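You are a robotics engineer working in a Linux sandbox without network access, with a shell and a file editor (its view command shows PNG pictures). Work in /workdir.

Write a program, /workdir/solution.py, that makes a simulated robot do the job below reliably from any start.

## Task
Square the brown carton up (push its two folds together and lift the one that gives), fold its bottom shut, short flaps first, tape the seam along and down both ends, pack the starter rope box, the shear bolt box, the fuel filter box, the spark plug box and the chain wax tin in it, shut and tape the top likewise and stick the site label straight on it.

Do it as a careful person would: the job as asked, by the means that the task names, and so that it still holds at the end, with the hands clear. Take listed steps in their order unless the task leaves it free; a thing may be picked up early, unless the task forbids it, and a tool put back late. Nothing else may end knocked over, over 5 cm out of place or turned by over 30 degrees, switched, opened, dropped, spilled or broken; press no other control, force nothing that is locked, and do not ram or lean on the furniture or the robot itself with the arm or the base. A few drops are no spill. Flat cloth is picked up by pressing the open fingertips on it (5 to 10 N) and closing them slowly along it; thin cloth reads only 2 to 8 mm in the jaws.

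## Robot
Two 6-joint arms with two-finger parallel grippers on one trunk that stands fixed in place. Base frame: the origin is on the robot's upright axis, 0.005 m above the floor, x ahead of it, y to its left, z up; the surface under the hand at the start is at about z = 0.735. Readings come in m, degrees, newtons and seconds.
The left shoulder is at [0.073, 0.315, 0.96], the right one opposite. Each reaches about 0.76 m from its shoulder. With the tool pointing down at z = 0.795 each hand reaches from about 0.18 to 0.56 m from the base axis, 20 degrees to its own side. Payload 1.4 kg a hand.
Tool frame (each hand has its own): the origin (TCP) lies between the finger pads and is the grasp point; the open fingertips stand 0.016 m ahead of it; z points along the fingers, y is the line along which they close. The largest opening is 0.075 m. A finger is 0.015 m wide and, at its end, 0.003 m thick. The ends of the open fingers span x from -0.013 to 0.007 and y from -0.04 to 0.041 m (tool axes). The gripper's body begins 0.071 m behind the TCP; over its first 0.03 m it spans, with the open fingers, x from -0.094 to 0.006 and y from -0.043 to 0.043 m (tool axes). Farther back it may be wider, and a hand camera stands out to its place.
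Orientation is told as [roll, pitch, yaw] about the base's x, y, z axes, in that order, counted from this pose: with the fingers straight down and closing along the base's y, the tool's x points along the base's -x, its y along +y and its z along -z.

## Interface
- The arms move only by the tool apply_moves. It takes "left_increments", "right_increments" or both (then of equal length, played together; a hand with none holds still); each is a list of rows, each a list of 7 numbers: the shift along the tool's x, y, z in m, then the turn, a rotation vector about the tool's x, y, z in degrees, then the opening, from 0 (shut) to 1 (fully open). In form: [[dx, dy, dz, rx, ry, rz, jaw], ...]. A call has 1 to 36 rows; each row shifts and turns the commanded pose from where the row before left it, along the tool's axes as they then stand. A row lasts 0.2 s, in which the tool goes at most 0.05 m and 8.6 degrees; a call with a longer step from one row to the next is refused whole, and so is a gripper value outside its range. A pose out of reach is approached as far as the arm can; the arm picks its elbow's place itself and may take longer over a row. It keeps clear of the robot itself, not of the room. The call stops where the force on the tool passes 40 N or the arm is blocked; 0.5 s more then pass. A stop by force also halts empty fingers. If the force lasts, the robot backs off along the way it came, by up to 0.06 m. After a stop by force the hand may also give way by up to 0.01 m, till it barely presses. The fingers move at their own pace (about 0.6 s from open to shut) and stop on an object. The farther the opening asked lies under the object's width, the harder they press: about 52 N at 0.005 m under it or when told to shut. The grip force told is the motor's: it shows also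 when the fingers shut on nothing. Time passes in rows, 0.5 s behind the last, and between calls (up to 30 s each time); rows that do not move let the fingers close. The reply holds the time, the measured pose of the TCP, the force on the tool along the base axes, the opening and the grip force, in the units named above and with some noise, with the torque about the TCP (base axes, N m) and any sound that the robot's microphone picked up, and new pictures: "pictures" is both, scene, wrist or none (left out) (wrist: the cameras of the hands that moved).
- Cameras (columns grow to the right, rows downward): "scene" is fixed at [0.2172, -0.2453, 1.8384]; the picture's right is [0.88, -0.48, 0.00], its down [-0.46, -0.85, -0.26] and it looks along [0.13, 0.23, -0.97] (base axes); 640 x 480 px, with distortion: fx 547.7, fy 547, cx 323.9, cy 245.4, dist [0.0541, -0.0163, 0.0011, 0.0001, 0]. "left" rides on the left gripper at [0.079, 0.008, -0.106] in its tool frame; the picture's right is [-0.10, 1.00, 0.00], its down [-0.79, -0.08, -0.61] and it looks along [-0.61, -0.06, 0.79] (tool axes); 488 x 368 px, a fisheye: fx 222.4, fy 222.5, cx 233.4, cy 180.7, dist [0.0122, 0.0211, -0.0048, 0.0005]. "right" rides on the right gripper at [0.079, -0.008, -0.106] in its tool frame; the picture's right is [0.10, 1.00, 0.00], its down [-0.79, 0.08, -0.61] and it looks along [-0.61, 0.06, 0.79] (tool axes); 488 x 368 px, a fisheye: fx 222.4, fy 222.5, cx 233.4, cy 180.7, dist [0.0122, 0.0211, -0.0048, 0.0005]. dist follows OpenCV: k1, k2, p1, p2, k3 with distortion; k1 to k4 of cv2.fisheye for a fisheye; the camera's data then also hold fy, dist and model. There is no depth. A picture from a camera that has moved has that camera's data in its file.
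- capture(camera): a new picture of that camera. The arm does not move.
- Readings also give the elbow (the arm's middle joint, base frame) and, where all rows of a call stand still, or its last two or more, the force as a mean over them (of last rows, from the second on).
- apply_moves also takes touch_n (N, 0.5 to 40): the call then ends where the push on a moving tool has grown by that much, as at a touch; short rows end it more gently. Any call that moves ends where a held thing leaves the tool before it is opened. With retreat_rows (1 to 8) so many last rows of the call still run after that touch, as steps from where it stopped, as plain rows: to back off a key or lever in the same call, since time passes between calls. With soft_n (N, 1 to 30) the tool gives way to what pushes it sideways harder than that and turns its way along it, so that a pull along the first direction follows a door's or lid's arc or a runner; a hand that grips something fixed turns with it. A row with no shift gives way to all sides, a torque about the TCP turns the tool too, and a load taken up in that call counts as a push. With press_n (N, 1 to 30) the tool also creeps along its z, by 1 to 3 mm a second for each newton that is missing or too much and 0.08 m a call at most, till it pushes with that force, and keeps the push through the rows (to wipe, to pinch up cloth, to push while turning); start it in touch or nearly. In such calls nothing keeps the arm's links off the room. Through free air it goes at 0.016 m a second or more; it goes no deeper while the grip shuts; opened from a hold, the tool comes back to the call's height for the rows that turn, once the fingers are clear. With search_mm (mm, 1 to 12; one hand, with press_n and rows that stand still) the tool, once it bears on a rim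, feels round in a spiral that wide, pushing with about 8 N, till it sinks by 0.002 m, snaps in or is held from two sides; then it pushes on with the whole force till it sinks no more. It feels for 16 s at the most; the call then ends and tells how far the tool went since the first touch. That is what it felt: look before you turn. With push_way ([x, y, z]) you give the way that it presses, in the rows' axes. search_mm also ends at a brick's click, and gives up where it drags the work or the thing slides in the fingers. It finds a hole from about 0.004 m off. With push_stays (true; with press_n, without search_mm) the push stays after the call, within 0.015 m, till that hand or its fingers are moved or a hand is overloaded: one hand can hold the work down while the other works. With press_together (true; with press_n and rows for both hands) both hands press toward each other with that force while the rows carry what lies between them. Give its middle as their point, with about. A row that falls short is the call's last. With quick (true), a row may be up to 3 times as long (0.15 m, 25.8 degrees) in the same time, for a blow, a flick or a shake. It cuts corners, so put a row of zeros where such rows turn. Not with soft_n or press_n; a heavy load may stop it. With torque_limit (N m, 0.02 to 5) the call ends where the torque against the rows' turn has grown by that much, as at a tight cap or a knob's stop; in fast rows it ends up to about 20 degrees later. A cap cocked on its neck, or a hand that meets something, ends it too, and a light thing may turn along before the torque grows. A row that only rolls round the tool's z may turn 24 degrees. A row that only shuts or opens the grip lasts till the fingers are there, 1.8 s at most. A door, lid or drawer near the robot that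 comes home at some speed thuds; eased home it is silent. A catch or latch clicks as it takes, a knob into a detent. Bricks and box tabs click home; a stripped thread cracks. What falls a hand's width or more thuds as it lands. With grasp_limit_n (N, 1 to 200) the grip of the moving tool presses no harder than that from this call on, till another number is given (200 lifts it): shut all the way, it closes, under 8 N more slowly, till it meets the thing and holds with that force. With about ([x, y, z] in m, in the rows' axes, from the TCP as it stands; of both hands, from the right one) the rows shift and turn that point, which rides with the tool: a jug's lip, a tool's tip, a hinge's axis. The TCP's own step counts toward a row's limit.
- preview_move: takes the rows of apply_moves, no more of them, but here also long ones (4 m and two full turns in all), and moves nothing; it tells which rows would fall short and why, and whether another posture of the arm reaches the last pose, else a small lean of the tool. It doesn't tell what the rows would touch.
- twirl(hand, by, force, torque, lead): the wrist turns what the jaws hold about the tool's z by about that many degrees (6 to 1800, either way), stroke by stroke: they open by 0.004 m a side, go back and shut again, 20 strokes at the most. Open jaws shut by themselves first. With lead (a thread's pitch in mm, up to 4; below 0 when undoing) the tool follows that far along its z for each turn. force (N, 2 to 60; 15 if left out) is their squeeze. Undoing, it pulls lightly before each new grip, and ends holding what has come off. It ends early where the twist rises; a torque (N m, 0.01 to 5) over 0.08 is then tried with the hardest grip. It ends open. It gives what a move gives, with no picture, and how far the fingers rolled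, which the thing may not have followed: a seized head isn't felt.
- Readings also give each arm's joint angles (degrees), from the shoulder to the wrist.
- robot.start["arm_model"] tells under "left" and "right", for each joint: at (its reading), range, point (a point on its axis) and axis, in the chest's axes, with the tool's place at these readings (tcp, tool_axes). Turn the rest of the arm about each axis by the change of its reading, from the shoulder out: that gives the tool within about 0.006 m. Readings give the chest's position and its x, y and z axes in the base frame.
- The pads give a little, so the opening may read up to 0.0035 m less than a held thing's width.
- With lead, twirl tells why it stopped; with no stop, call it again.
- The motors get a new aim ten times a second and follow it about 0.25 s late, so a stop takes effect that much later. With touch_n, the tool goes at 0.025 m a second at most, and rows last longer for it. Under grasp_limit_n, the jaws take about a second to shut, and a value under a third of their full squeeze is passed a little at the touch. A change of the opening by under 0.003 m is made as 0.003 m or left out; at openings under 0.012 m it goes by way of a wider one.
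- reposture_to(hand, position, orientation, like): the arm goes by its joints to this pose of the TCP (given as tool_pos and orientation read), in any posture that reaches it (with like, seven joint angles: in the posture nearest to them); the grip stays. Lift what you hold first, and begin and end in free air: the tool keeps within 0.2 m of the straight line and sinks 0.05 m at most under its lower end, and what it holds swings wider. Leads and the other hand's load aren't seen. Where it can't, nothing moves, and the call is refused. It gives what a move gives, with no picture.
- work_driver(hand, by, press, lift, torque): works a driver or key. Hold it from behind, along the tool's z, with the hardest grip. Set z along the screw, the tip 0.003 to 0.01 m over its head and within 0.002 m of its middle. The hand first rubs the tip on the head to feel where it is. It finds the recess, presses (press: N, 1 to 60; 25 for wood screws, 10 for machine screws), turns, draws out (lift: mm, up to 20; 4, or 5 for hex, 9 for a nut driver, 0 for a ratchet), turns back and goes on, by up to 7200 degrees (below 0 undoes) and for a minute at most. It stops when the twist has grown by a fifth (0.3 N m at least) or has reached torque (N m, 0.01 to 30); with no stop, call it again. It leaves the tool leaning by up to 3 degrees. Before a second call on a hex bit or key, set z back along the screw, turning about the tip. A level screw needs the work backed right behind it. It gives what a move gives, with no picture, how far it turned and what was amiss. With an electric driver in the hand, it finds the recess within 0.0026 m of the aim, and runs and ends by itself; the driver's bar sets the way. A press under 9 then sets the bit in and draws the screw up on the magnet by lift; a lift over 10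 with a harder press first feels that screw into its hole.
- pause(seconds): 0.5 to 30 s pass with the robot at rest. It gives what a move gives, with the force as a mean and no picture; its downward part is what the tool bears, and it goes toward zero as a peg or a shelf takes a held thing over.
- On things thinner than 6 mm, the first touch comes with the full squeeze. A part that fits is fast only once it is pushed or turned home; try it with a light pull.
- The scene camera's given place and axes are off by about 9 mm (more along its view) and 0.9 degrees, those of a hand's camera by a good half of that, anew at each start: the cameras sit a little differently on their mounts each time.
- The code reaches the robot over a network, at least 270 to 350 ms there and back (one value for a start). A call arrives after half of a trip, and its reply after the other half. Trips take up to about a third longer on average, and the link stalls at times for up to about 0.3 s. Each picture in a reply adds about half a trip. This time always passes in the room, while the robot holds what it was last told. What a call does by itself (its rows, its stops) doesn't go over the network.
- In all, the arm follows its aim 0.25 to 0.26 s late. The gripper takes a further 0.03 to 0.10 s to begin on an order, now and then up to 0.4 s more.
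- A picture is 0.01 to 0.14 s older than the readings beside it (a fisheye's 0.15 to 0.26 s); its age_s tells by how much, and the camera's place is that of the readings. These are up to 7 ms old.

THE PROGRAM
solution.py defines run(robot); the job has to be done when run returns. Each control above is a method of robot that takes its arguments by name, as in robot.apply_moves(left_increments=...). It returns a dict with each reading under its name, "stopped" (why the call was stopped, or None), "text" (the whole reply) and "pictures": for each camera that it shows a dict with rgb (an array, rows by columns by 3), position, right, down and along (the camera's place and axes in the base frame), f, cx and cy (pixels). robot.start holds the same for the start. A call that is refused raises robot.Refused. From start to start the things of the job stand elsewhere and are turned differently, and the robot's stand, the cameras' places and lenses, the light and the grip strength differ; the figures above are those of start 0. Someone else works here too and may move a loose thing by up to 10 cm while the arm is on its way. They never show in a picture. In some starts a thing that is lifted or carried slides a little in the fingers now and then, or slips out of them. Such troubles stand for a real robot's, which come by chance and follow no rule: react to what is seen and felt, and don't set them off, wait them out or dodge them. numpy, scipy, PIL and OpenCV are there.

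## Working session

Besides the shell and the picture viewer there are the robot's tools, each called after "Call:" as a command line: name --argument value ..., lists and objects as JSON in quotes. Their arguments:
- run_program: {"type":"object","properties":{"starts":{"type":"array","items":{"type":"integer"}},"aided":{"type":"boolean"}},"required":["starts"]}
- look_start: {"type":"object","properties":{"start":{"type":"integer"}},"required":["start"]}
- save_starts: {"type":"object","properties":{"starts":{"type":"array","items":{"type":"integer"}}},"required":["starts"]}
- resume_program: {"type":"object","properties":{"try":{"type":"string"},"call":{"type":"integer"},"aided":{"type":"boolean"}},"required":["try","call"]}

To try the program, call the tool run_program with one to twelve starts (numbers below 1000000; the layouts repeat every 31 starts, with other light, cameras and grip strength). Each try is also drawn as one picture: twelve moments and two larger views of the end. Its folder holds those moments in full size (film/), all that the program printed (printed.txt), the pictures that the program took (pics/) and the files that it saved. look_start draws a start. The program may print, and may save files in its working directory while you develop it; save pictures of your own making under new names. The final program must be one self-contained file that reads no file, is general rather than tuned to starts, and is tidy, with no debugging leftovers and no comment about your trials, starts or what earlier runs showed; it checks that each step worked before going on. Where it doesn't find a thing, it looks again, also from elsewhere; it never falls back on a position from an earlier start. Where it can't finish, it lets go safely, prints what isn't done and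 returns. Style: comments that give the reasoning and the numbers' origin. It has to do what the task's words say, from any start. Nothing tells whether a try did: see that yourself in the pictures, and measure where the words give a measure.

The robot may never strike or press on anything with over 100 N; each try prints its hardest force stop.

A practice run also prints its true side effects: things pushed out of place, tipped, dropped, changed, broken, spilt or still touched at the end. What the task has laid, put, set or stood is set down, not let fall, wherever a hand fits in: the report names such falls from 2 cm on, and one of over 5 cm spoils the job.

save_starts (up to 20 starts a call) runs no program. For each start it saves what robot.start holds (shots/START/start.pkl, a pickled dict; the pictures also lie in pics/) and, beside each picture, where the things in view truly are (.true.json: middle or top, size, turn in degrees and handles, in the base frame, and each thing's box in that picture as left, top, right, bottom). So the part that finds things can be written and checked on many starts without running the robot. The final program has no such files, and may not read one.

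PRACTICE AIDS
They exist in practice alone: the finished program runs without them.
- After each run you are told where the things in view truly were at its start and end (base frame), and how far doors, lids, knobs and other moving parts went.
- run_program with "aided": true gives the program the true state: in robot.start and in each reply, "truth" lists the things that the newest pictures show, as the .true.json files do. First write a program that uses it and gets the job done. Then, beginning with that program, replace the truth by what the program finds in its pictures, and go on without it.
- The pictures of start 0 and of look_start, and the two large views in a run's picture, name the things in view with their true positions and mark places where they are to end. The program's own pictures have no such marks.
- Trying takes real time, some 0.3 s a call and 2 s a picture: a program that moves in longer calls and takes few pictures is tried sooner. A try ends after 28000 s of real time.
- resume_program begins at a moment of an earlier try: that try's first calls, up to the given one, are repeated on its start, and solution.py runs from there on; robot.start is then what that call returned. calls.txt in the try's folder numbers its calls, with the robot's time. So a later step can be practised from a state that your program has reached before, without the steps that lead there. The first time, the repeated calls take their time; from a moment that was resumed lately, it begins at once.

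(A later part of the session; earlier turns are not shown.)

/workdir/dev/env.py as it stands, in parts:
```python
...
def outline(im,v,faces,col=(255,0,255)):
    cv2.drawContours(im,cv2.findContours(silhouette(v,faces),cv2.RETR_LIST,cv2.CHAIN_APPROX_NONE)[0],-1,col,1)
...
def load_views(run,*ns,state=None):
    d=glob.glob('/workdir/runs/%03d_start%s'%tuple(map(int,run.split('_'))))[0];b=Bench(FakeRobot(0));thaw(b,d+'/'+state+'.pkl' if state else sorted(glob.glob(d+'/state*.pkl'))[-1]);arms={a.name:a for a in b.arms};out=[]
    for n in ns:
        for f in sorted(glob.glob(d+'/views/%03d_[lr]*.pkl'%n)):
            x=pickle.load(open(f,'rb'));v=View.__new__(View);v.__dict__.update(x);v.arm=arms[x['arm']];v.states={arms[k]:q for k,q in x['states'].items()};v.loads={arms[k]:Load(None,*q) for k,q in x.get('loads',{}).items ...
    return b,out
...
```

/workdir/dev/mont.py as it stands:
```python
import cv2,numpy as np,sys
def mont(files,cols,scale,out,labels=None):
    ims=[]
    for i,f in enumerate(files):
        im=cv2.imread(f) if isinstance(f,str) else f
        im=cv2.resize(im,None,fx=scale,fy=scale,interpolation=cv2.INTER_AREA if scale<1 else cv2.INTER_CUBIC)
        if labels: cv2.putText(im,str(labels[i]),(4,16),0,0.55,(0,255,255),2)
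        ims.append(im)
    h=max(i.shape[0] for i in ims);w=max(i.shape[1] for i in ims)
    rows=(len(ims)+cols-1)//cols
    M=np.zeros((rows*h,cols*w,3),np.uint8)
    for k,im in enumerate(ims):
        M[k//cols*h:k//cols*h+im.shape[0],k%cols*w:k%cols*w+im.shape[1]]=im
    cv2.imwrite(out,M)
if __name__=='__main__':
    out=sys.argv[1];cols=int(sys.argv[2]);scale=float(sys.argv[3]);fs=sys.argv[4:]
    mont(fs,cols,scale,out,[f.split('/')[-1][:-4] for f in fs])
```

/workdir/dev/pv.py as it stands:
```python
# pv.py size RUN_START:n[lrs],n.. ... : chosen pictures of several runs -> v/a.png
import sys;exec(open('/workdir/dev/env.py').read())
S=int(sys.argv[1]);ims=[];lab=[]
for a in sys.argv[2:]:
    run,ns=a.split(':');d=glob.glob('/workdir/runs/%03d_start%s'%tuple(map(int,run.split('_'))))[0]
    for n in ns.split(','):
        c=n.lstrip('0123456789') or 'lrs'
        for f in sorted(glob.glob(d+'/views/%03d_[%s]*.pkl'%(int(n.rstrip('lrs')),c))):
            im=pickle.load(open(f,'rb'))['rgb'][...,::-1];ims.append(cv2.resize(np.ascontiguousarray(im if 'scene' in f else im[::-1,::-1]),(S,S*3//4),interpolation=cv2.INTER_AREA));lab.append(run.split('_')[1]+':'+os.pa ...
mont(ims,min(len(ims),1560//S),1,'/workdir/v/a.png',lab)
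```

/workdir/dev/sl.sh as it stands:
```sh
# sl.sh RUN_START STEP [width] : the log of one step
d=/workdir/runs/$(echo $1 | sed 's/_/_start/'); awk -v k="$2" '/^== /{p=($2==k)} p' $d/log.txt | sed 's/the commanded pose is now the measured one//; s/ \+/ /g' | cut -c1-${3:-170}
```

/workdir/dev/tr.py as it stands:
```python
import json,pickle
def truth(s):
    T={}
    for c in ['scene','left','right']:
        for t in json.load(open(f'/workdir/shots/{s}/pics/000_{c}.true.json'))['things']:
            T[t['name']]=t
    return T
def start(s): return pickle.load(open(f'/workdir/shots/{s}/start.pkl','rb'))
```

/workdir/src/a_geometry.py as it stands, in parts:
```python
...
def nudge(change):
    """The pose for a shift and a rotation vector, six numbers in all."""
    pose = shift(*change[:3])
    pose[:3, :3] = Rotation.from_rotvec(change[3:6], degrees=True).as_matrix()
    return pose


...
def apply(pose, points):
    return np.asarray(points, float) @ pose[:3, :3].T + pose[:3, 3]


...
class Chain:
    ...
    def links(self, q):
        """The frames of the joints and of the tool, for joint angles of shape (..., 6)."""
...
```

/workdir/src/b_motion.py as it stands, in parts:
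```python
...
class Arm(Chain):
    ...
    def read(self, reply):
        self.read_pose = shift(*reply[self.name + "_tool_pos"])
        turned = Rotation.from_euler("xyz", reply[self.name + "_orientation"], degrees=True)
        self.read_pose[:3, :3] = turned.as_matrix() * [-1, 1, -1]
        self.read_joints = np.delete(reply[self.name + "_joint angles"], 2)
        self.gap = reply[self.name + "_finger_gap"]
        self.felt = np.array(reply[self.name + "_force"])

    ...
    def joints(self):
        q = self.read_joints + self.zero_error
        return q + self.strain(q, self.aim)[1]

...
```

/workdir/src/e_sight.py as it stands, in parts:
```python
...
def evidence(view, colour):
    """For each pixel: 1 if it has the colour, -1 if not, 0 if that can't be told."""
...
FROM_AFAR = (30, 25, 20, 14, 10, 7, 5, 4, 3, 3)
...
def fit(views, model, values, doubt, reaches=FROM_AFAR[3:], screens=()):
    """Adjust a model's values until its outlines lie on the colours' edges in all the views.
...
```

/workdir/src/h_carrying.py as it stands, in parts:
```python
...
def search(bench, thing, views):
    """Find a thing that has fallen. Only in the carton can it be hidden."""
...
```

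```bash
cd /workdir && cat src/e_sight.py; sed -n 1,60p src/c_cameras.py
```

```text
# ---------------------------------------------------------------- finding things in pictures

# Colours with the table taken as neutral grey of brightness 1: the hue and how far it may be off,
# the least and greatest saturation, and the least brightness.
COLOURS = {"card": (31, 7, 0.25, 0.6, 0.35), "roll": (24, 14, 0.45, 1, 0.45),
           "blue": (220, 20, 0.22, 1, 0.6), "red": (0, 11, 0.28, 1, 0.5),
           "green": (124, 30, 0.22, 1, 0.4), "yellow": (47, 8, 0.36, 1, 0.6),
           "orange": (20, 7, 0.36, 1, 0.6), "handle": (0, 15, 0.22, 1, 0.45),
           "white": (0, 360, -1, 0.16, 1.3), "table": (0, 360, -1, 0.09, 0.62)}


def ramp(value, width):
    return np.clip(value / width, -1, 1)


def sample(image, pixels):
    """An image's values at pixels of any shape; zero outside."""
    grid = np.float32(pixels).reshape(len(pixels), -1, 2)
    values = cv2.remap(image, grid, None, cv2.INTER_LINEAR)
    return values.reshape(pixels.shape[:-1] + image.shape[2:])


def rims(faces, count=6):
    """Points round each face, close enough together for a fisheye's bent lines."""
    shares = (np.arange(count) / count)[:, None]
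    points = faces[:, :, None] + (np.roll(faces, -1, 1) - faces)[:, :, None] * shares
    return points.reshape(len(faces), 4 * count, 3)


def silhouette(view, faces):
    mask = np.zeros(view.rgb.shape[:2], np.uint8)
    points = apply(view.inverse, rims(faces))
    for outline in view.pixels(points[points[..., 2].max(1) > 0]):
        cv2.fillPoly(mask, [np.int32(outline * 16)], 1, shift=4)
    return mask


def unhidden(view):
    """1 where a picture shows the room, 0 where it shows the robot, a load or the lens's rim."""
    rows, columns = view.rgb.shape[:2]
    hidden = np.uint8(norm(np.dstack(np.meshgrid(range(columns), range(rows))) - view.centre)
                      > 1.08 * view.focal[0])
    for arm, (_, gap) in view.states.items():
        frames = arm.links(view.joints(arm))
        wedge = np.array([[a[i - 1], a[i], b[i], b[i - 1]] for a, b in zip(FINGER, FINGER[1:])
                          for i in range(4)]) + gap / 2 * Y
        hidden |= silhouette(view, apply(frames[-1], np.vstack([wedge, wedge * [1, -1, 1], PALM])))
        balls = moved(view.inverse, body_balls(frames))
        for ball in balls[(balls[:, 3] > 0.01) & (balls[:, 2] > balls[:, 3])]:
            size = view.focal[0] * np.arcsin(ball[3] / norm(ball[:3]))
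            cv2.circle(hidden, np.int32(view.pixels(ball[:3])).tolist(), int(size), 1, -1)
    for arm, load in view.loads.items():
        for pose, half in load.blocks:
            hidden |= silhouette(view, apply(arm.links(view.joints(arm))[-1] @ pose, CUBE * half))
    return 1 - cv2.dilate(hidden, np.ones((9, 9)))


def balance(views):
    """Learn the table's colour in one camera: the bluish grey among all that is seen at its height."""
    ground = np.mgrid[0.3:0.62:0.01, -0.45:0.45:0.01, 0:1].reshape(3, -1).T
    shown = np.vstack([sample(view.rgb * unhidden(view)[..., None], view.project(ground))
                       for view in views]).astype(float)
    shown = shown[shown.min(1) > 50]
    warmth = (shown[:, 0] - shown[:, 2]) / shown.sum(1)
    low, high = np.percentile(warmth, [8, 40])
    return np.median(shown[(warmth > low) & (warmth < high)], axis=0)


def prepare(view):
    if not view.maps:
        view.maps["hsv"] = cv2.cvtColor(np.float32(view.rgb / view.arm.grey), cv2.COLOR_RGB2HSV)
        view.maps["hsv"][view.rgb.min(-1) > 225, 1] = 0  # overexposed, it has lost the light's tint
        view.maps["unhidden"] = unhidden(view)


def evidence(view, colour):
    """For each pixel: 1 if it has the colour, -1 if not, 0 if that can't be told."""
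    prepare(view)
    if colour == "gun":
        return np.maximum(evidence(view, "handle"), evidence(view, "roll"))
    if colour not in view.maps:
        hue, saturation, value = np.moveaxis(view.maps["hsv"], -1, 0)
        middle, off, least, most, bright = COLOURS[colour]
        found = np.min([ramp(off - np.abs(wrap(hue - middle)), 3), ramp(value - bright, 0.15),
                        ramp(saturation - least, 0.1)], axis=0)
        pale = ramp(most + 0.04 * (most == 1) - saturation, 0.04)
        # What is too deep a brown for card may be tape on it as well as the roll beside it.
        found = np.minimum(found, np.maximum(pale, 0) if colour == "card" else pale)
        # Closing wipes out print and slits.
        found = cv2.morphologyEx(np.float32(found), cv2.MORPH_CLOSE, np.ones((5, 5)))
        view.maps[colour] = found * view.maps["unhidden"]
    return view.maps[colour]


def coloured(views, colour, faces, but=CUBE[:0]):
    """Whether some faces show a colour, from -1 to 1, where some others would not cover them."""
    said = np.concatenate([evidence(view, colour)[silhouette(view, faces) > silhouette(view, but)]
                           for view in views])
    return said.sum() / (np.abs(said).sum() + 30)


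CELL = 0.005
GROUND = np.dstack(np.mgrid[0.05:0.95:CELL, -0.85:0.85:CELL])


def from_above(views, colour, height):
    """What the views say of a colour on a level plane; only what lies in it shows alike in all."""
    plane = np.dstack([GROUND, np.full(GROUND.shape[:2], height)])
    said = np.array([sample(evidence(view, colour), view.project(plane))
                     / norm(plane - view.pose[:3, 3]) ** 2 for view in views])
    return np.float32(said.sum(0) / (np.abs(said).sum(0) + 0.3))


def likely_places(plan, faces, yaws):
    """(score, x, y, yaw) for each yaw, best first: where the faces, seen from above, lie on the
    colour and have none of it round them."""
    reach = int(norm(faces[..., :2]).max() / CELL) + 4
    places = []
    for yaw in yaws:
        inside = np.zeros((2 * reach + 1,) * 2, np.float32)
        for face in apply(turn(Z, yaw), faces):
            cv2.fillPoly(inside, [np.int32((face[:, 1::-1] / CELL + reach) * 16)], 1, shift=4)
        around = cv2.dilate(inside, np.ones((7, 7))) - inside
        score = cv2.filter2D(plan, -1, inside / inside.sum() - around / around.sum(),
                             borderType=cv2.BORDER_CONSTANT) / 2
        places.append((score.max(), *GROUND.reshape(-1, 2)[score.argmax()], yaw))
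    return sorted(places, reverse=True)


def outline_misses(view, colour, faces, reach, in_sight):
    """Along a model's outline: which of its rim points show, their outward normals and lengths in
    the picture, and how far out (in pixels; nan if nowhere near) the colour ends there."""
    ends = view.project(rims(faces, 12))
    middles = ends[:, 1::2].reshape(-1, 2)
    along = (np.roll(ends[:, ::2], -1, 1) - ends[:, ::2]).reshape(-1, 2)
    normals = unit(along[:, ::-1] * [1, -1])
    mask = np.float32(cv2.morphologyEx(silhouette(view, faces), cv2.MORPH_CLOSE, np.ones((9, 9))))
    sides = sample(mask, middles - 1.5 * normals) - sample(mask, middles + 1.5 * normals)
    shows = np.flatnonzero((np.abs(sides) > 0.6) & (sample(in_sight, middles) > 0))
    if not len(shows):
        return shows, np.zeros((0, 2)), np.zeros(0), np.zeros(0)
    normals = normals[shows] * np.sign(sides[shows, None])
    steps = np.arange(-reach - 3, reach + 3.1, 0.5)
    profile = sample(evidence(view, colour), middles[shows, None] + steps[:, None] * normals[:, None])
    runs = cv2.blur(profile, (5, 1))
    inner, outer = runs[:, 3:-9], -runs[:, 9:-3]
    edge = (inner + outer) * (np.minimum(inner, outer) > 0.25)
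    best = (edge * (1 - 0.25 * (steps[6:-6] / max(reach, 8)) ** 2)).argmax(1)
    misses = np.where(edge.max(1) > 0, steps[6:-6][best], np.nan)
    return shows, normals, np.minimum(norm(along[shows]), 25), misses


Fit = namedtuple("Fit", "values match shown doubt")
# How far from the outline, in pixels, the edges are sought in each round of a fit.
FROM_AFAR = (30, 25, 20, 14, 10, 7, 5, 4, 3, 3)


def unscreened(view, point, blocks):
    """1 where a picture shows neither the robot nor one of the blocks that are nearer than a point."""
    prepare(view)
    mask, eye = view.maps["unhidden"], view.pose[:3, 3]
    for pose, half in blocks:
        if norm(pose[:3, 3] - eye) < norm(point - eye):
            mask = mask & ~silhouette(view, apply(pose, CUBE * half))
    return mask


def fit(views, model, values, doubt, reaches=FROM_AFAR[3:], screens=()):
    """Adjust a model's values until its outlines lie on the colours' edges in all the views.

    model(values) gives {colour: faces}. match is the share of the outline that lies within two
    pixels of an edge, shown the outline's length in pixels, doubt what is left of the first doubt.
    """
    first, doubt = np.array(values, float), np.array(doubt, float)
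    values = first.copy()
    middle = np.vstack(list(model(values).values())).mean((0, 1))
    sights = [unscreened(view, middle, screens) for view in views]
    for reach in reaches:
        parts = model(values)
        varied = [model(values + change) for change in np.diag(doubt * 1e-3)]
        normal, slope = np.eye(len(values)), (first - values) / doubt
        matched = shown = 0.0
        for colour, faces in parts.items():
            points = np.array([rims(each[colour], 12)[:, 1::2].reshape(-1, 3)
                               for each in [parts] + varied])
            for view, in_sight in zip(views, sights):
                shows, normals, lengths, misses = outline_misses(view, colour, faces, max(reach, 6), in_sight)
                pixels = view.project(points[:, shows])
                effect = ((pixels[1:] - pixels[0]) * normals).sum(-1) / 1e-3
                # About every 20 pixels of outline count as one measurement good to a pixel; close
                # by, where a pixel is under 1.5 mm, that is the unit instead.
                size = np.maximum(0.0015 * view.focal[0] / norm(points[0, shows] - view.pose[:3, 3]), 1)
                lengths = lengths / size
                weights = np.nan_to_num(lengths / 20 / (size ** 2 + (2.5 * misses / reach) ** 2))
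                normal += effect * weights @ effect.T
                slope += effect @ (weights * np.nan_to_num(misses))
                matched += lengths[np.abs(misses) <= 2 * size].sum()
                shown += lengths.sum()
        values += np.linalg.solve(normal, slope) * doubt
    return Fit(values, matched / max(shown, 1), shown, np.sqrt(np.diag(inv(normal))) * doubt)


# ---------------------------------------------------------------- the cameras and their calibration

def camera_pose(picture):
    pose = shift(*picture["position"])
    axes = np.column_stack([picture["right"], picture["down"], picture["along"]])
    pose[:3, :3] = Rotation.from_matrix(axes).as_matrix()
    return pose


class View:
    """A picture from a hand's fisheye camera, with the state of both arms when it was taken."""

    def __init__(self, picture, arm, arms):
        self.rgb = np.ascontiguousarray(picture["rgb"], np.uint8)
        self.focal = np.array([picture["f"], picture["fy"]])
        self.centre = np.array([picture["cx"], picture["cy"]])
        self.lens = np.r_[picture["dist"][::-1], 1]
        self.arm = arm
        self.states = {each: (each.joints - each.zero_error, each.gap) for each in arms}
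        self.loads = {each: each.load for each in arms}
        self.maps = {}
        self.place()

    def joints(self, arm):
        return self.states[arm][0] + arm.zero_error

    def place(self):
        self.pose = self.arm.links(self.joints(self.arm))[-1] @ self.arm.mount
        self.inverse = inv(self.pose)

    def project(self, points):
        return self.pixels(apply(self.inverse, points))

    def pixels(self, points):
        """Where points of the camera's frame show."""
        angle = np.minimum(np.arctan2(norm(points[..., :2]), points[..., 2]), 1.6)
        radius = angle * np.polyval(self.lens, angle ** 2)
        return unit(points[..., :2]) * radius[..., None] * self.focal + self.centre

    def rays(self, pixels):
        flat = (pixels - self.centre) / self.focal
        angles = np.linspace(0, 1.6, 400)
        angle = np.interp(norm(flat), angles * np.polyval(self.lens, angles ** 2), angles)[..., None]
        return np.concatenate([unit(flat) * np.sin(angle), np.cos(angle)], -1)


def features(view, sisters):
    """SIFT features as rays and descriptors. What stays dark in all pictures of one camera is its
    own gripper or the lens's rim, and is left out."""
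    usual = np.percentile([other.rgb[..., 1] for other in sisters], 85, axis=0)
    free = cv2.erode(np.uint8(usual > 0.6 * np.median(usual)), np.ones((9, 9)))
    sift = cv2.SIFT_create(1500, contrastThreshold=0.015)
    points, marks = sift.detectAndCompute(cv2.cvtColor(view.rgb, cv2.COLOR_RGB2GRAY), free)
    # OpenCV's doubling of the picture moves its key points by a quarter of a pixel.
    return (view.rays(np.array([point.pt for point in points]) - 0.25),
            np.sqrt(marks / marks.sum(1, keepdims=True)))
```

```bash
cd /workdir && cat > /tmp/t2.py <<'E'
exec(open('/workdir/dev/env.py').read())
ims=[];ev=[]
for run,n,st in [('137_68',336,15),('137_68',105,5),('137_70',119,5),('137_66',None,5)]:
    if n is None:
        import re;n=int(re.search(r'gauge #(\d+) tape',open(glob.glob('/workdir/runs/137_start66/log.txt')[0]).read()).group(1))
    b,(v,)=load_views(run,n,state='state%02d'%st);a=b.right;seat=v.loads[a].seat;P=a.links(v.joints(a))[-1];del v.loads[a]
    pose=lambda x:P@nudge([x[0],0,x[1],0,x[2],0])@seat
    f=fit([v],lambda x:{'gun':apply(pose(x),b.gun.faces)},[0,0,0],[.006,.006,6],FROM_AFAR);print(f)
    im=np.ascontiguousarray(v.rgb[...,::-1]);outline(im,v,apply(pose([0,0,0]),b.gun.faces),(0,255,0));outline(im,v,apply(pose(f.values),b.gun.faces),(255,255,0))
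    ims.append(cv2.resize(im[::-1,::-1][40:,130:370],None,fx=1.6,fy=1.6));e=np.uint8((evidence(v,'gun')+1)*127)
    ev.append(cv2.resize(cv2.cvtColor(e,cv2.COLOR_GRAY2BGR)[::-1,::-1][40:,130:370],None,fx=1.6,fy=1.6))
cv2.imwrite('/workdir/v/a.png',np.vstack([np.hstack(ims),np.hstack(ev)]))
E
python3 /tmp/t2.py
```

```text
Fit(values=array([ 0.006,  0.005, 10.398]), match=np.float64(0.547075878241622), shown=np.float64(428.13015129947337), doubt=array([0.002, 0.002, 0.892]))
Fit(values=array([0.006, 0.006, 7.639]), match=np.float64(0.5271842386490971), shown=np.float64(319.10422009948013), doubt=array([0.002, 0.002, 0.813]))
Fit(values=array([0.005, 0.003, 4.254]), match=np.float64(0.6726489501961594), shown=np.float64(316.4557146463551), doubt=array([0.001, 0.002, 0.737]))
Fit(values=array([0.003, 0.003, 4.791]), match=np.float64(0.7077809584807448), shown=np.float64(226.21488145221633), doubt=array([0.002, 0.002, 0.762]))
```

View /workdir/v/a.png

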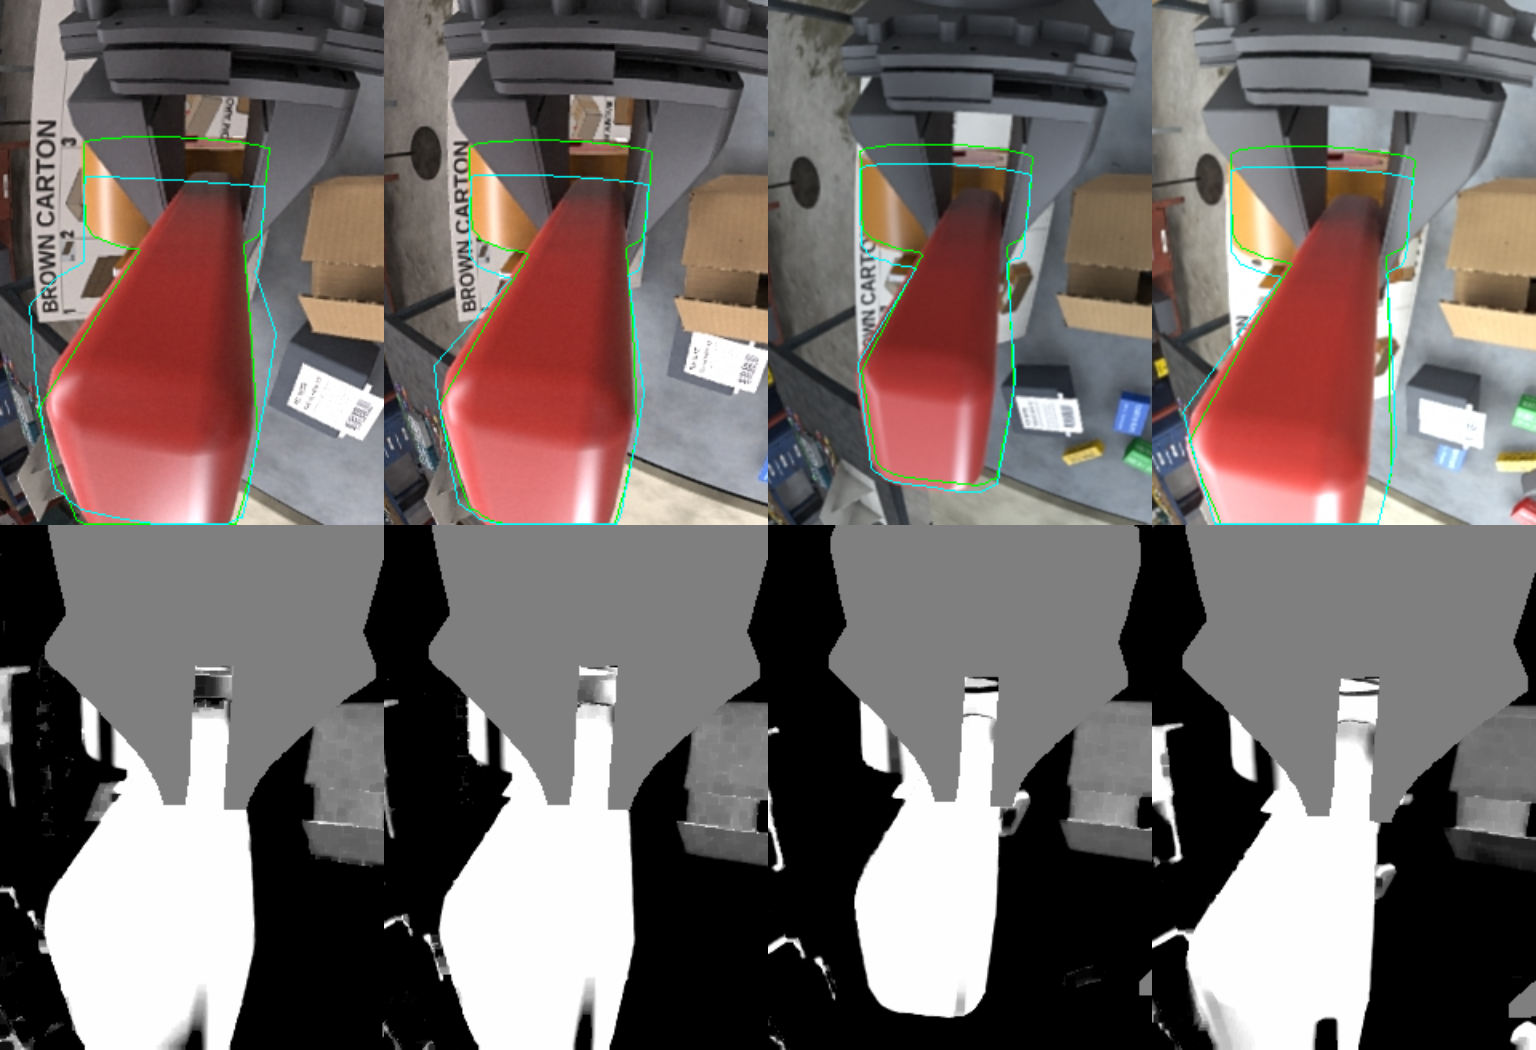

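```bash
cd /workdir && cat > /tmp/t2.py <<'E'
exec(open('/workdir/dev/env.py').read())
import re
for d in sorted(glob.glob('/workdir/runs/13[037]_start*')):
    run='%d_%s'%(int(d[14:17]),d.split('start')[1])
    for n in re.findall(r'gauge #(\d+) tape',open(d+'/log.txt').read()):
        b,(v,)=load_views(run,int(n),state='state05');a=b.right;seat=v.loads[a].seat;P=a.links(v.joints(a))[-1];del v.loads[a]
        pose=lambda x:P@nudge([x[0],x[3],x[1],0,x[2],0])@seat
        F=[fit([v],lambda x:{'gun':apply(pose(x),b.gun.faces)},[0,0,0,0],[.006,.006,6,dy],R) for dy in (1e-5,.003) for R in (FROM_AFAR,FROM_AFAR[4:])]
        print(run[4:],n,' | '.join('%s %.2f'%(' '.join('%2d'%x for x in np.round(f.values*[1e3,1e3,1,1e3])[:3+(k>1)]),f.match) for k,f in enumerate(F)))
E
python3 /tmp/t2.py | awk 'NR%1==0' | head -90
```

```text
32 105  4 -2  2 0.66 |  4 -2  2 0.65 |  2  1  1  2 0.81 |  2  1  1  1 0.82
32 295  2  0  1 0.70 |  2  0  1 0.71 |  0  3  1  1 0.84 |  0  3  1  1 0.84
33 118  3  1  1 0.71 |  3  2  1 0.68 |  1  3  1  1 0.76 |  1  3  1  1 0.83
35 107  1  0  1 0.65 |  1  0  1 0.65 | -1  2  0  1 0.83 | -1  2  0  1 0.83
35 304  4  1  3 0.53 |  2 -3  1 0.72 |  1  0 -1  1 0.90 |  1  0 -1  1 0.88
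36 141  4 -1  1 0.71 |  4 -1  1 0.73 |  3  1  1  1 0.68 |  2  1  1  1 0.71
36 336  3 -3 -1 0.83 |  3 -3 -1 0.85 |  3 -2 -1  0 0.83 |  3 -2 -1  0 0.84
38 115  4  5 11 0.50 | -1 -1  1 0.65 | -2  2  0  1 0.76 | -2  2  0  1 0.87
38 304  0 -1  1 0.72 | -1 -1  1 0.71 | -1  1  0  1 0.88 | -1  1  0  1 0.86
40 100  3 -1  4 0.69 |  3 -1  4 0.64 |  2  1  3  2 0.75 |  2  1  3  2 0.86
40 123  2 -3 -1 0.80 |  2 -3 -1 0.80 | -1  1 -1  1 0.80 | -1  1 -1  1 0.81
40 339  1  0  1 0.62 |  1  0  1 0.58 |  0  2  0  1 0.73 |  0  2  0  1 0.73
42 110 -2  1  2 0.86 | -2  1  2 0.82 | -3  3  1  1 0.94 | -3  3  1  1 0.94
43 128 -1  2  2 0.71 | -1  2  2 0.71 | -2  4  1  1 0.83 | -2  4  1  1 0.83
43 293  1  0  2 0.54 |  1  0  2 0.53 |  0  2  1  1 0.69 |  0  2  1  1 0.71
44 119  1  0  1 0.89 |  1  0  1 0.90 |  0  2  1  1 0.95 |  1  1  1  1 0.89
44 140  1  1  1 0.75 |  0  1  0 0.69 |  0  2  0  1 0.82 |  0  3  0  1 0.83
45 129  3 -1  1 0.78 |  3 -1  1 0.76 |  1  2  1  2 0.85 |  1  2  1  2 0.87
47 111  1  2  1 0.79 |  1  2  1 0.79 |  0  4  1  1 0.82 |  0  4  1  1 0.82
47 311  1  2  1 0.81 |  0  1  2 0.84 |  0  3  1  1 0.87 |  0  3  1  1 0.87
48 116  0 -1  6 0.86 |  1  1  1 0.73 | -2  1  6  1 0.90 |  1  2  1  1 0.67
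48 308  3 -1  2 0.79 |  3 -1  2 0.78 |  0  1  2  2 0.78 |  1  2  2  2 0.82
53 108  1 -1  1 0.93 |  1 -1  1 0.96 |  0  0  0  1 0.93 |  0  1  0  1 0.93
53 285  0  2  3 0.71 |  0  0  1 0.77 |  0  3  3  1 0.69 |  0  2  1  1 0.73
53 308  0 -1 -1 0.87 |  0 -1 -1 0.88 |  0  0 -2  1 0.90 |  0  0 -2  1 0.90
54 119  1 -1  1 0.79 |  1 -1  1 0.76 |  0  2  0  1 0.97 |  0  1  0  1 0.95
54 284  0  0  1 0.78 |  0  0  1 0.76 |  0  2  0  1 0.83 |  0  2  0  1 0.83
58 112  0  1  1 0.95 |  0  1  1 0.95 |  0  2  1  1 0.95 |  0  2  1  1 0.93
58 304  2  0  0 0.92 |  2  0  0 0.92 |  1  1  0  0 0.91 |  1  0  0  0 0.93
59 123  2 -5  3 0.67 |  2 -5  3 0.62 |  1  0  1  2 0.77 |  1  1  1  2 0.76
59 296  1 -3  2 0.71 |  1 -1  2 0.77 |  0  0  2  1 0.76 |  0  0  1  1 0.76
60 100  1 -1  2 0.63 |  1 -1  2 0.68 |  0  1  1  1 0.78 |  0  1  1  1 0.80
60 263  0  1  1 0.70 |  0  1  1 0.72 | -1  3  1  1 0.70 | -1  3  1  1 0.70
61 123  2 -2  1 0.60 |  2 -2  1 0.67 |  0  1  1  2 0.72 |  0  1  1  2 0.64
61 290  2 -7  4 0.53 |  5 -3  1 0.63 |  4  0  1  2 0.75 |  3  0  1  2 0.71
73 112  2 -2  1 0.80 |  2 -2  1 0.75 |  2 -1  1  1 0.87 |  2 -1  1  1 0.85
73 285  3 -1  1 0.84 |  3 -1  1 0.82 |  2  1  1  1 0.79 |  2  1  1  1 0.79
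62 115  1 -1  2 0.72 |  1  0  2 0.67 |  1  1  1  2 0.82 |  1  1  1  2 0.81
62 278  2 -2  1 0.69 |  2 -2  1 0.69 |  1  0  1  2 0.82 |  1  1  1  2 0.82
63 106  1 -1  2 0.70 |  1 -1  2 0.68 |  0  2  1  2 0.82 |  0  2  1  2 0.82
63 323  0 -1  2 0.60 |  0 -1  2 0.61 | -1  2  1  2 0.67 | -1  2  1  2 0.78
64 122  1 -1  1 0.72 |  1 -1  1 0.72 |  1 -1  1  0 0.77 |  1  0  1  0 0.74
64 157  1  0  0 0.84 |  1  0  0 0.81 |  1  0  0  0 0.80 |  1  0  0  0 0.82
64 346  0  1  0 0.90 |  0  1  0 0.90 |  0  2  0  0 0.90 |  0  2  0  0 0.90
65 109  3 -1  0 0.76 |  3 -1  0 0.75 |  1  2  0  2 0.85 |  1  2  0  2 0.86
65 311  4 -3  1 0.60 |  4 -3  1 0.56 |  2  0  0  2 0.71 |  2  0  0  2 0.71
66 105  3  3  5 0.69 |  1  0  2 0.62 |  2  5  4  2 0.81 |  0  2  1  2 0.74
66 270  0  3  5 0.64 |  2  2  4 0.76 | -2  5  4  1 0.72 |  1  4  4  1 0.75
67 123  2 -4  2 0.63 |  2 -3  2 0.64 |  0  1  1  2 0.77 |  0  1  1  2 0.78
67 308  0 -2  1 0.61 |  0 -2  1 0.61 | -1  1  0  1 0.66 | -1  1  0  1 0.67
68 105  6  6  8 0.53 |  0 -2  0 0.65 |  5  6  8  1 0.53 |  0 -2  0  1 0.84
68 129 -6 -8 -6 0.74 |  0  1  0 0.52 | -6 -7 -7  1 0.75 | -1  1  0  0 0.57
68 150  0  0  1 0.68 |  0  0  1 0.65 | -1  1  0  1 0.59 |  0  0  0  1 0.61
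68 336  6  5 10 0.55 | -1 -2  0 0.75 |  5  4 10  1 0.57 | -1 -1  0  1 0.87
69 129  3 -2  5 0.57 |  2 -2  4 0.56 |  3  2  5  1 0.73 |  3  3  5  1 0.69
69 303  2 -1  1 0.70 |  2 -1  1 0.70 |  2  1  1  1 0.76 |  1  1  1  1 0.77
70 119  5  3  4 0.67 |  2 -1  1 0.76 |  4  6  4  1 0.81 |  1  2  0  2 0.86
70 142  0  1  0 0.72 |  0  1  0 0.73 | -1  3  0  1 0.80 | -1  3  0  1 0.80
70 165 -2 -4 -2 0.76 |  0 -1  0 0.70 | -3 -1 -3  1 0.85 | -1  2  0  1 0.84
70 330  1 -1  1 0.68 |  1 -1  1 0.68 |  0  1  0  2 0.93 |  0  1  0  2 0.93
72 125  3 -2  2 0.84 |  3 -2  2 0.84 |  1  2  1  2 0.82 |  3 -1  2  0 0.74
72 147  0  0  0 0.80 |  0  0  0 0.80 | -2  3 -1  2 0.78 |  0  0  0  0 0.78
72 313  3 -4  2 0.86 |  3 -4  2 0.86 |  2  0  1  3 0.90 |  3 -2  1  1 0.86
75 119  1  0  2 0.71 |  1  0  2 0.75 | -1  4  1  2 0.90 |  0  4  1  2 0.89
76 138  0 -1  5 0.31 |  2 -1  0 0.66 |  1  5  3  1 0.56 |  0  2  0  1 0.80
76 173  2 -1 -1 0.66 |  2 -1 -1 0.64 |  0  1 -1  1 0.60 |  0  1  0  1 0.62
76 375  1  0  0 0.81 |  1  0  0 0.81 |  1  1  0  1 0.77 |  1  1  0  1 0.77
```

```bash
cd /workdir && sed -n 110,316p src/g_bench.py
```

```text
        return (TABLE_HALF - np.abs(inside @ self.table[:2, :2])).min(-1)

    def route(self, arm, goal, blocks, berth=0.03):
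        """Joint angles that lead to an aim round the blocks: the shortest way through poses
        scattered above the straight one, of which only as many legs are checked as need be."""
        gap = max(arm.gap, goal.gap or 0)
        ends = np.array([arm.aim.pose, goal.pose])
        q = arm.joints_for(ends)[0]
        near = q[0] + (q[1] - q[0]) * self.dice.uniform(-0.1, 1.1, (300, 1)) + self.dice.normal(0, 12, (300, 6))
        near[:, 1:3] -= self.dice.uniform(0, 30, (300, 2))  # shoulder and elbow raise the hand
        nodes, margin = arm.joints_for(np.vstack([*(shift(z=z) @ ends for z in (0.04, 0.08, 0.14, 0.2)),
                                                  arm.links(near)[:, -1]]))
        nodes = np.vstack([q, nodes[margin > 6]])

        def clearance(joints):
            return distance_to([*blocks, block(-2, 2, -2, 2, -1, 0)], arm_balls(arm.links(joints), gap, arm.load))

        # A swing gives things a wide berth, except near its ends where they are closer.
        spare = clearance(q)

        def clear(joints):
            least = np.minimum(spare - 0.003 + berth / 60 * norm(joints[:, None] - q), berth).min(1)
            return clearance(joints) >= least

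        nodes = nodes[clear(nodes)]
        cost, checked = norm((nodes[:, None] - nodes) * SWEEP) + 10, set()
        while len(checked) < 300:
            before, chain = dijkstra(cost, indices=0, return_predecessors=True)[1], [1]
            while chain[0] > 0:
                chain.insert(0, before[chain[0]])
            if chain[0] < 0:
                break
            legs = [leg for leg in zip(chain, chain[1:]) if leg not in checked]
            if not legs:
                return nodes[chain[1:]]
            a, b = legs[0]
            checked.add((a, b))
            if not clear(np.linspace(nodes[a], nodes[b], int(cost[a, b] / 4))).all():
                cost[a, b] = cost[b, a] = np.inf
        if berth > 0.01:
            return self.route(arm, goal, blocks, berth / 2)
        raise Failed(f"the {arm.name} arm finds no free way")

    def travel(self, goals):
        """Take arms through free air to their aims: together if they stay apart, else in turn."""
        for arm, goal in goals.items():
            if goal.gap is not None:
                if arm.load.thing:
                    raise Failed(f"the {arm.name} hand is not free")
                arm.aim = arm.aim._replace(gap=goal.gap)
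        if len(goals) == 2:
            ways = eased({arm: self.route(arm, goals[arm], self.obstacles()) for arm in goals})
            left, right = (arm.links(ways[arm]) for arm in self.arms)
            if all(distance_to(arm_blocks(a, OPENING, self.left.load),
                               arm_balls(b, OPENING, self.right.load)) > 0.04
                   for a, b in zip(left, right)):
                self.swing(ways)
                return
        for arm in sorted(goals, key=lambda arm: -room(arm, [goals[arm]], self.other_arm(arm))):
            self.swing(eased({arm: self.route(arm, goals[arm], self.obstacles() + self.other_arm(arm))}))

    def withdraw(self):
        """Take hands that touch something back into free air."""
        for arm in self.arms:
            ways = [((back + up + 2 * out) / 100,
                     [Aim(shift(0, out * arm.side, up) @ arm.pose @ shift(z=-back) @ turn(Y, -pitch))])
                    for back, up, pitch in ((0, 0, 0), (0, 0.06, 0), (0.06, 0, 0), (0.05, 0.04, 0),
                                            (0.05, 0.1, 10), (0.05, 0.15, 20)) for out in (0, 0.05)]
            path = (best_path(arm, ways, self.obstacles() + self.other_arm(arm))
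                    or best_path(arm, ways[2:], CHEST) or ways[0][1])
            with contextlib.suppress(Failed):  # then it stays as far as it has got
                if not arm.load.blocks and arm.gap > arm.aim.gap + 0.0015:  # it is shut on a flap
                    self.move({arm: [Aim(arm.pose, max(arm.gap, 0.03))]}, rest=2)
                self.move({arm: path}, speed=0.06)

    def free_arms(self):
        return [arm for arm in self.arms if not arm.load.blocks]

    def viewpoint(self, arm, point, distance, blocks, aside=0.0):
        """A pose from which a hand's camera, on its own side of a point, looks down at it."""
        way = np.degrees(np.arctan2(*(point - arm.shoulder[:3, 3])[1::-1])) - arm.side * (15 + aside)
        options = []
        for yaw, pitch, further in itertools.product(range(-40, 41, 20), (-10, 5, 20, 35, 50),
                                                     (1, 0.8, 1.2, 1.5)):
            # The middle of what the fingers leave of the picture is 20 degrees off their line.
            pose = (hand(point, way + yaw, pitch) @ turn(Y, -20) @ shift(z=-distance * further)
                    @ turn(Y, 20) @ shift(*FINGERTIP - arm.mount[:3, 3]))
            options.append(((abs(yaw) + abs(pitch - 25)) / 4000 + abs(further - 1) / 50, Aim(pose)))
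        return rate(options, lambda aim: room(arm, [aim], blocks) - 0.015).option

    def views_of(self, point, arms, distance=0.36, aside=0.0):
        goals = {}
        for arm in arms:
            # An arm that stays, or whose pose is chosen already, is in the way of this one.
            beside = self.other_arm(arm, *goals.values()) if goals or len(arms) == 1 else []
            goals[arm] = self.viewpoint(arm, point, distance, self.obstacles() + beside, aside) or arm.aim
        self.travel(goals)
        return self.look(arms)

    def approach(self, paths, watched=False):
        """Bring hands to the start of their paths. An idle arm that is in the way or is to watch
        goes first, if it can to where it sees the carton."""
        for arm, path in paths.items():
            idle, swept = self.other(arm), swept_by(arm, path)
            if idle not in paths and (watched or clearance(idle, [idle.aim], swept) < 0.05):
                blocks = self.obstacles() + self.other_arm(idle) + [(at, half + 0.05) for at, half in swept]
                aims = (self.viewpoint(idle, point, 0.36, blocks, 15)
                        for point in np.linspace(self.carton.body[:3, 3], [0.5, 0.45 * idle.side, 0], 4))
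                self.travel({idle: next(filter(None, aims), idle.aim)})
        self.travel({arm: path[0] for arm, path in paths.items()})

    def free_for(self, thing):
        """The cells of the ground plan on which to look for a thing: the gun and the leaflet have
        the colours of several others."""
        cells = np.dstack([GROUND, np.zeros(GROUND.shape) + 0.01])[:, :, None]
        alike = [each for other in (self.gun, self.leaflet) if other is not thing
                 for each in other.blocks()]
        return (self.on_table(GROUND) > -0.03) & (distance_to(alike, cells) > 0)

    def seen_in(self, thing, views):
        """Whether the views show a thing, where it was or elsewhere; its pose is then set."""
        return (thing.pose is not None and thing.refit(views)
                or thing.accept(thing.best_fit(views, self.free_for(thing))))

    def find(self, thing, views=()):
        """Locate a thing in the views at hand; failing that, look at it, and then all round."""
        if views and self.seen_in(thing, views):
            return
        self.withdraw()
        arms = self.free_arms()
        if thing.pose is not None:
            middle = apply(thing.pose, thing.faces.mean((0, 1)))
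            nearest = min(arms, key=lambda arm: norm(arm.shoulder[:3, 3] - middle))
            for distance, aside in ((0.38, 0), (0.45, -25)):
                views = self.views_of(middle, arms if thing is self.carton else [nearest], distance, aside)
                if self.seen_in(thing, views):
                    return
        views = []
        for arm in arms:
            for x, y in ((0.45, 0.05), (0.6, 0.3), (0.55, 0.55), (0.35, 0.45)):
                views += self.views_of(np.array([x, y * arm.side, 0]), [arm], 0.4, -15)
        if not self.seen_in(thing, views):
            raise Failed(f"the {thing.name} is nowhere to be seen")

    def reach_for(self, thing, plan):
        """Bring hands to the start of the paths that plan() gives, and return these paths as they
        have to run for where the thing is seen from there: it may have been moved meanwhile."""
        for _ in range(4):
            paths, before = plan(), thing.pose
            self.approach(paths, thing is self.carton)
            views = self.look(self.arms if thing is self.carton else list(paths))
            if not thing.refit(views):
                self.find(thing, views)
            elif (np.abs(change_of(before, thing.pose)) < [0.012] * 3 + [6] * 3).all():
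                return {arm: carried(thing.pose @ inv(before), path) for arm, path in paths.items()}
            if norm(change_of(before, thing.pose)[:3]) > 0.03:
                break
        raise Failed(f"the {thing.name} is not where the hands expect it")

    def reach_for_carton(self, options, what, arms=None):
        """The same at the carton, for each hand by the best of its options(arm)."""
        return self.reach_for(self.carton, lambda: {
            arm: choose_path(arm, options(arm), self.obstacles(self.carton), what) for arm in arms or self.arms})

    def carton_became(self, after):
        """Find the carton, and tell whether it looks more as it should after some work than before."""
        carton, before = self.carton, self.carton.at(self.carton.pose)
        carton.become(after)
        views = self.views_of(carton.body[:3, 3], self.free_arms())
        new, old = (state.best_fit(views, self.free_for(carton)).match for state in (after, before))
        LOG('  became', new, old)
        if new < old - 0.02:
            carton.become(before)
        self.find(carton, views)
        return new >= old - 0.02

    def survey(self):
        """Look all round, calibrate arms and cameras, and find the table and all that is on it."""
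        views = []
        for q in SURVEY:
            self.swing(eased({arm: [q] for arm in self.arms}), gap=0)
            views += self.look()
        points = calibrate(views, self.arms)
        for arm in self.arms:
            arm.grey = balance([view for view in views if view.arm is arm])
        _, x, y, yaw = likely_places(from_above(views, "table", 0), TABLE_TOP, range(-24, 25, 3))[0]
        top = fit(views, lambda v: {"table": apply(nudge(v), TABLE_TOP)}, [x, y, 0, 0, 0, yaw],
                  [0.05, 0.05, 0.01, 1, 1, 3], FROM_AFAR)
        if top.match < 0.4:
            raise Failed("the table's rim is not to be seen")
        self.table = placed(*top.values[:2], 0, top.values[5])
        for arm in self.arms:
            arm.shoulder = self.table @ inv(nudge(top.values)) @ arm.shoulder
            arm.aim = arm.aim._replace(pose=arm.pose)
        for view in views:
            view.place()
        # Nothing on the table but the leaflet is higher than the feeder.
        high = points[(self.on_table(points) > 0) & (np.abs(points[:, 2] - 0.18) < 0.09)]
        self.leaflet.pose = placed(*np.median(high, axis=0)[:2], 0, yaw) @ shift(-0.09, -0.02)
        for _ in range(3):
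            self.leaflet.take(self.leaflet.fit_at(views, *self.leaflet.pose[:2, 3],
                                                  yaw_of(self.leaflet.pose)).values)
        for thing in [thing for thing in self.things[1:] if not self.seen_in(thing, views)]:
            self.find(thing)
        for thing in self.loose:
            thing.arm = self.left if (inv(self.table) @ thing.pose)[1, 3] > 0 else self.right
        self.gun.arm = self.right
```

```bash
cd /workdir && python3 dev/pv.py 390 137_68:347,355 137_75:$(grep -o 'gauge #[0-9]* chain' runs/137_start75/log.txt | head -1 | tr -dc 0-9); sh dev/sl.sh 137_75 11 190 | tail -8; sh dev/sl.sh 137_75 12 190 | head -24
```

```text
 spot [0.472 0.071] -102 0.008 here
 fit #262 spark plug box [0.502 0.343] [40] m1.00 435 d[1 1 0] 
 take spark plug box |l e[-4 -1 -6] 0d F[-3 0 0] g25
 fit #269 carton [0.462 0.051] [82 89 -1 4 1 6] m0.76 849 d[-10 -21 5] lbf=89 ltf=18 lw=92 brown=[0.545, 0.039] -98
 fit #272 carton [0.463 0.052] [82 89 0 5 1 5] m0.83 786 d[1 1 0] bbf=90 ltf=18 lw=92 brown=[0.545, 0.039] -98
 gauge #273 spark plug box [ 0.765 1.388 -0.314] 1 192.5 [1.593 2.574 3.744]
 down |l e[3 0 8] 1d F[0 0 2] g25
rope[ 4 46 16] y2 t3; bolt[-4 43 43] y1 t3; filter[-19 -51 24] y-2 t3; plug[ 3 -4 19] y-1 t0; 0.5265072
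== 12 pack the chain wax tin #276 t=861 cpu=86
 spot [ 0.46 -0.125] -90 0.015 
 fit #279 carton [0.461 0.053] [83 88 2 16 2 5] m0.75 1268 d[-2 1 2] bbf=90 ltf=14 lw=92 rbf=89 brown=[0.545, 0.039] -98
 > astride #280 t=875 |l e[0 0 0] 0d F[2 1 0] g33 |r e[-1 -1 3] 0d F[0 1 2] g40 bbf=90 ltf=14 lw=92 rbf=89 brown=[0.545, 0.039] -98
 > pinched #282 t=879 |l e[0 0 0] 0d F[1 1 0] g33 |r e[ 0 -1 0] 1d F[ 1 -1 1] g3 bbf=90 ltf=14 lw=92 rbf=89 brown=[0.541, 0.041] -98
 fit #284 carton [ 0.452 -0.115] [93 88 2 20 3 5] m0.83 880 d[-8 8 1] bbf=90 ltf=14 lw=92 brown=[0.538, -0.115] -87
 spot [ 0.452 -0.115] -86 0.015 here
 fit #286 chain wax tin [ 0.337 -0.553] [0] m1.00 288 d[1 0 0] 
 take chain wax tin |r e[-1 0 0] 0d F[0 1 1] g52
 fit #293 carton [ 0.454 -0.113] [92 88 3 20 2 4] m0.86 822 d[ 2 1 -1] bbf=90 ltf=14 lw=92 brown=[0.538, -0.115] -87
 gauge #294 chain wax tin [ 0.821 1.515 -0.024] 1 205.4 [2.674 2.121 5.028]
 down |r e[ 9 6 32] 4d F[-2 -2 13] g52
 down again |r e[ 6 4 33] 3d F[ 0 -1 12] g52
 down again |r e[ 8 5 33] 4d F[-2 -2 14] g52
 down again |r e[10 4 31] 4d F[ 0 -2 12] g52
 FAILED #299 the chain wax tin does not get down to its place
 fit #304 carton [ 0.455 -0.111] [91 88 3 20 1 3] m0.80 892 d[ 0 3 -1] bbf=90 ltf=15 lw=92 brown=[0.536, -0.115] -89
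 gauge #305 chain wax tin [ 0.054 0.522 -0.858] 1 195.4 [2.794 2.165 4.957]
 down |r e[10 6 32] 4d F[ 1 -1 13] g52
 down again |r e[ 5 4 34] 2d F[-3 -3 13] g52
 down again |r e[ 8 5 35] 3d F[-1 -2 15] g52
 down again |r e[11 6 33] 4d F[ 0 -2 13] g52
 FAILED #310 the chain wax tin does not get down to its place
 fit #315 carton [ 0.454 -0.111] [91 87 2 20 1 3] m0.91 871 d[0 0 0] bbf=90 ltf=15 lw=92 brown=[0.536, -0.115] -89
```

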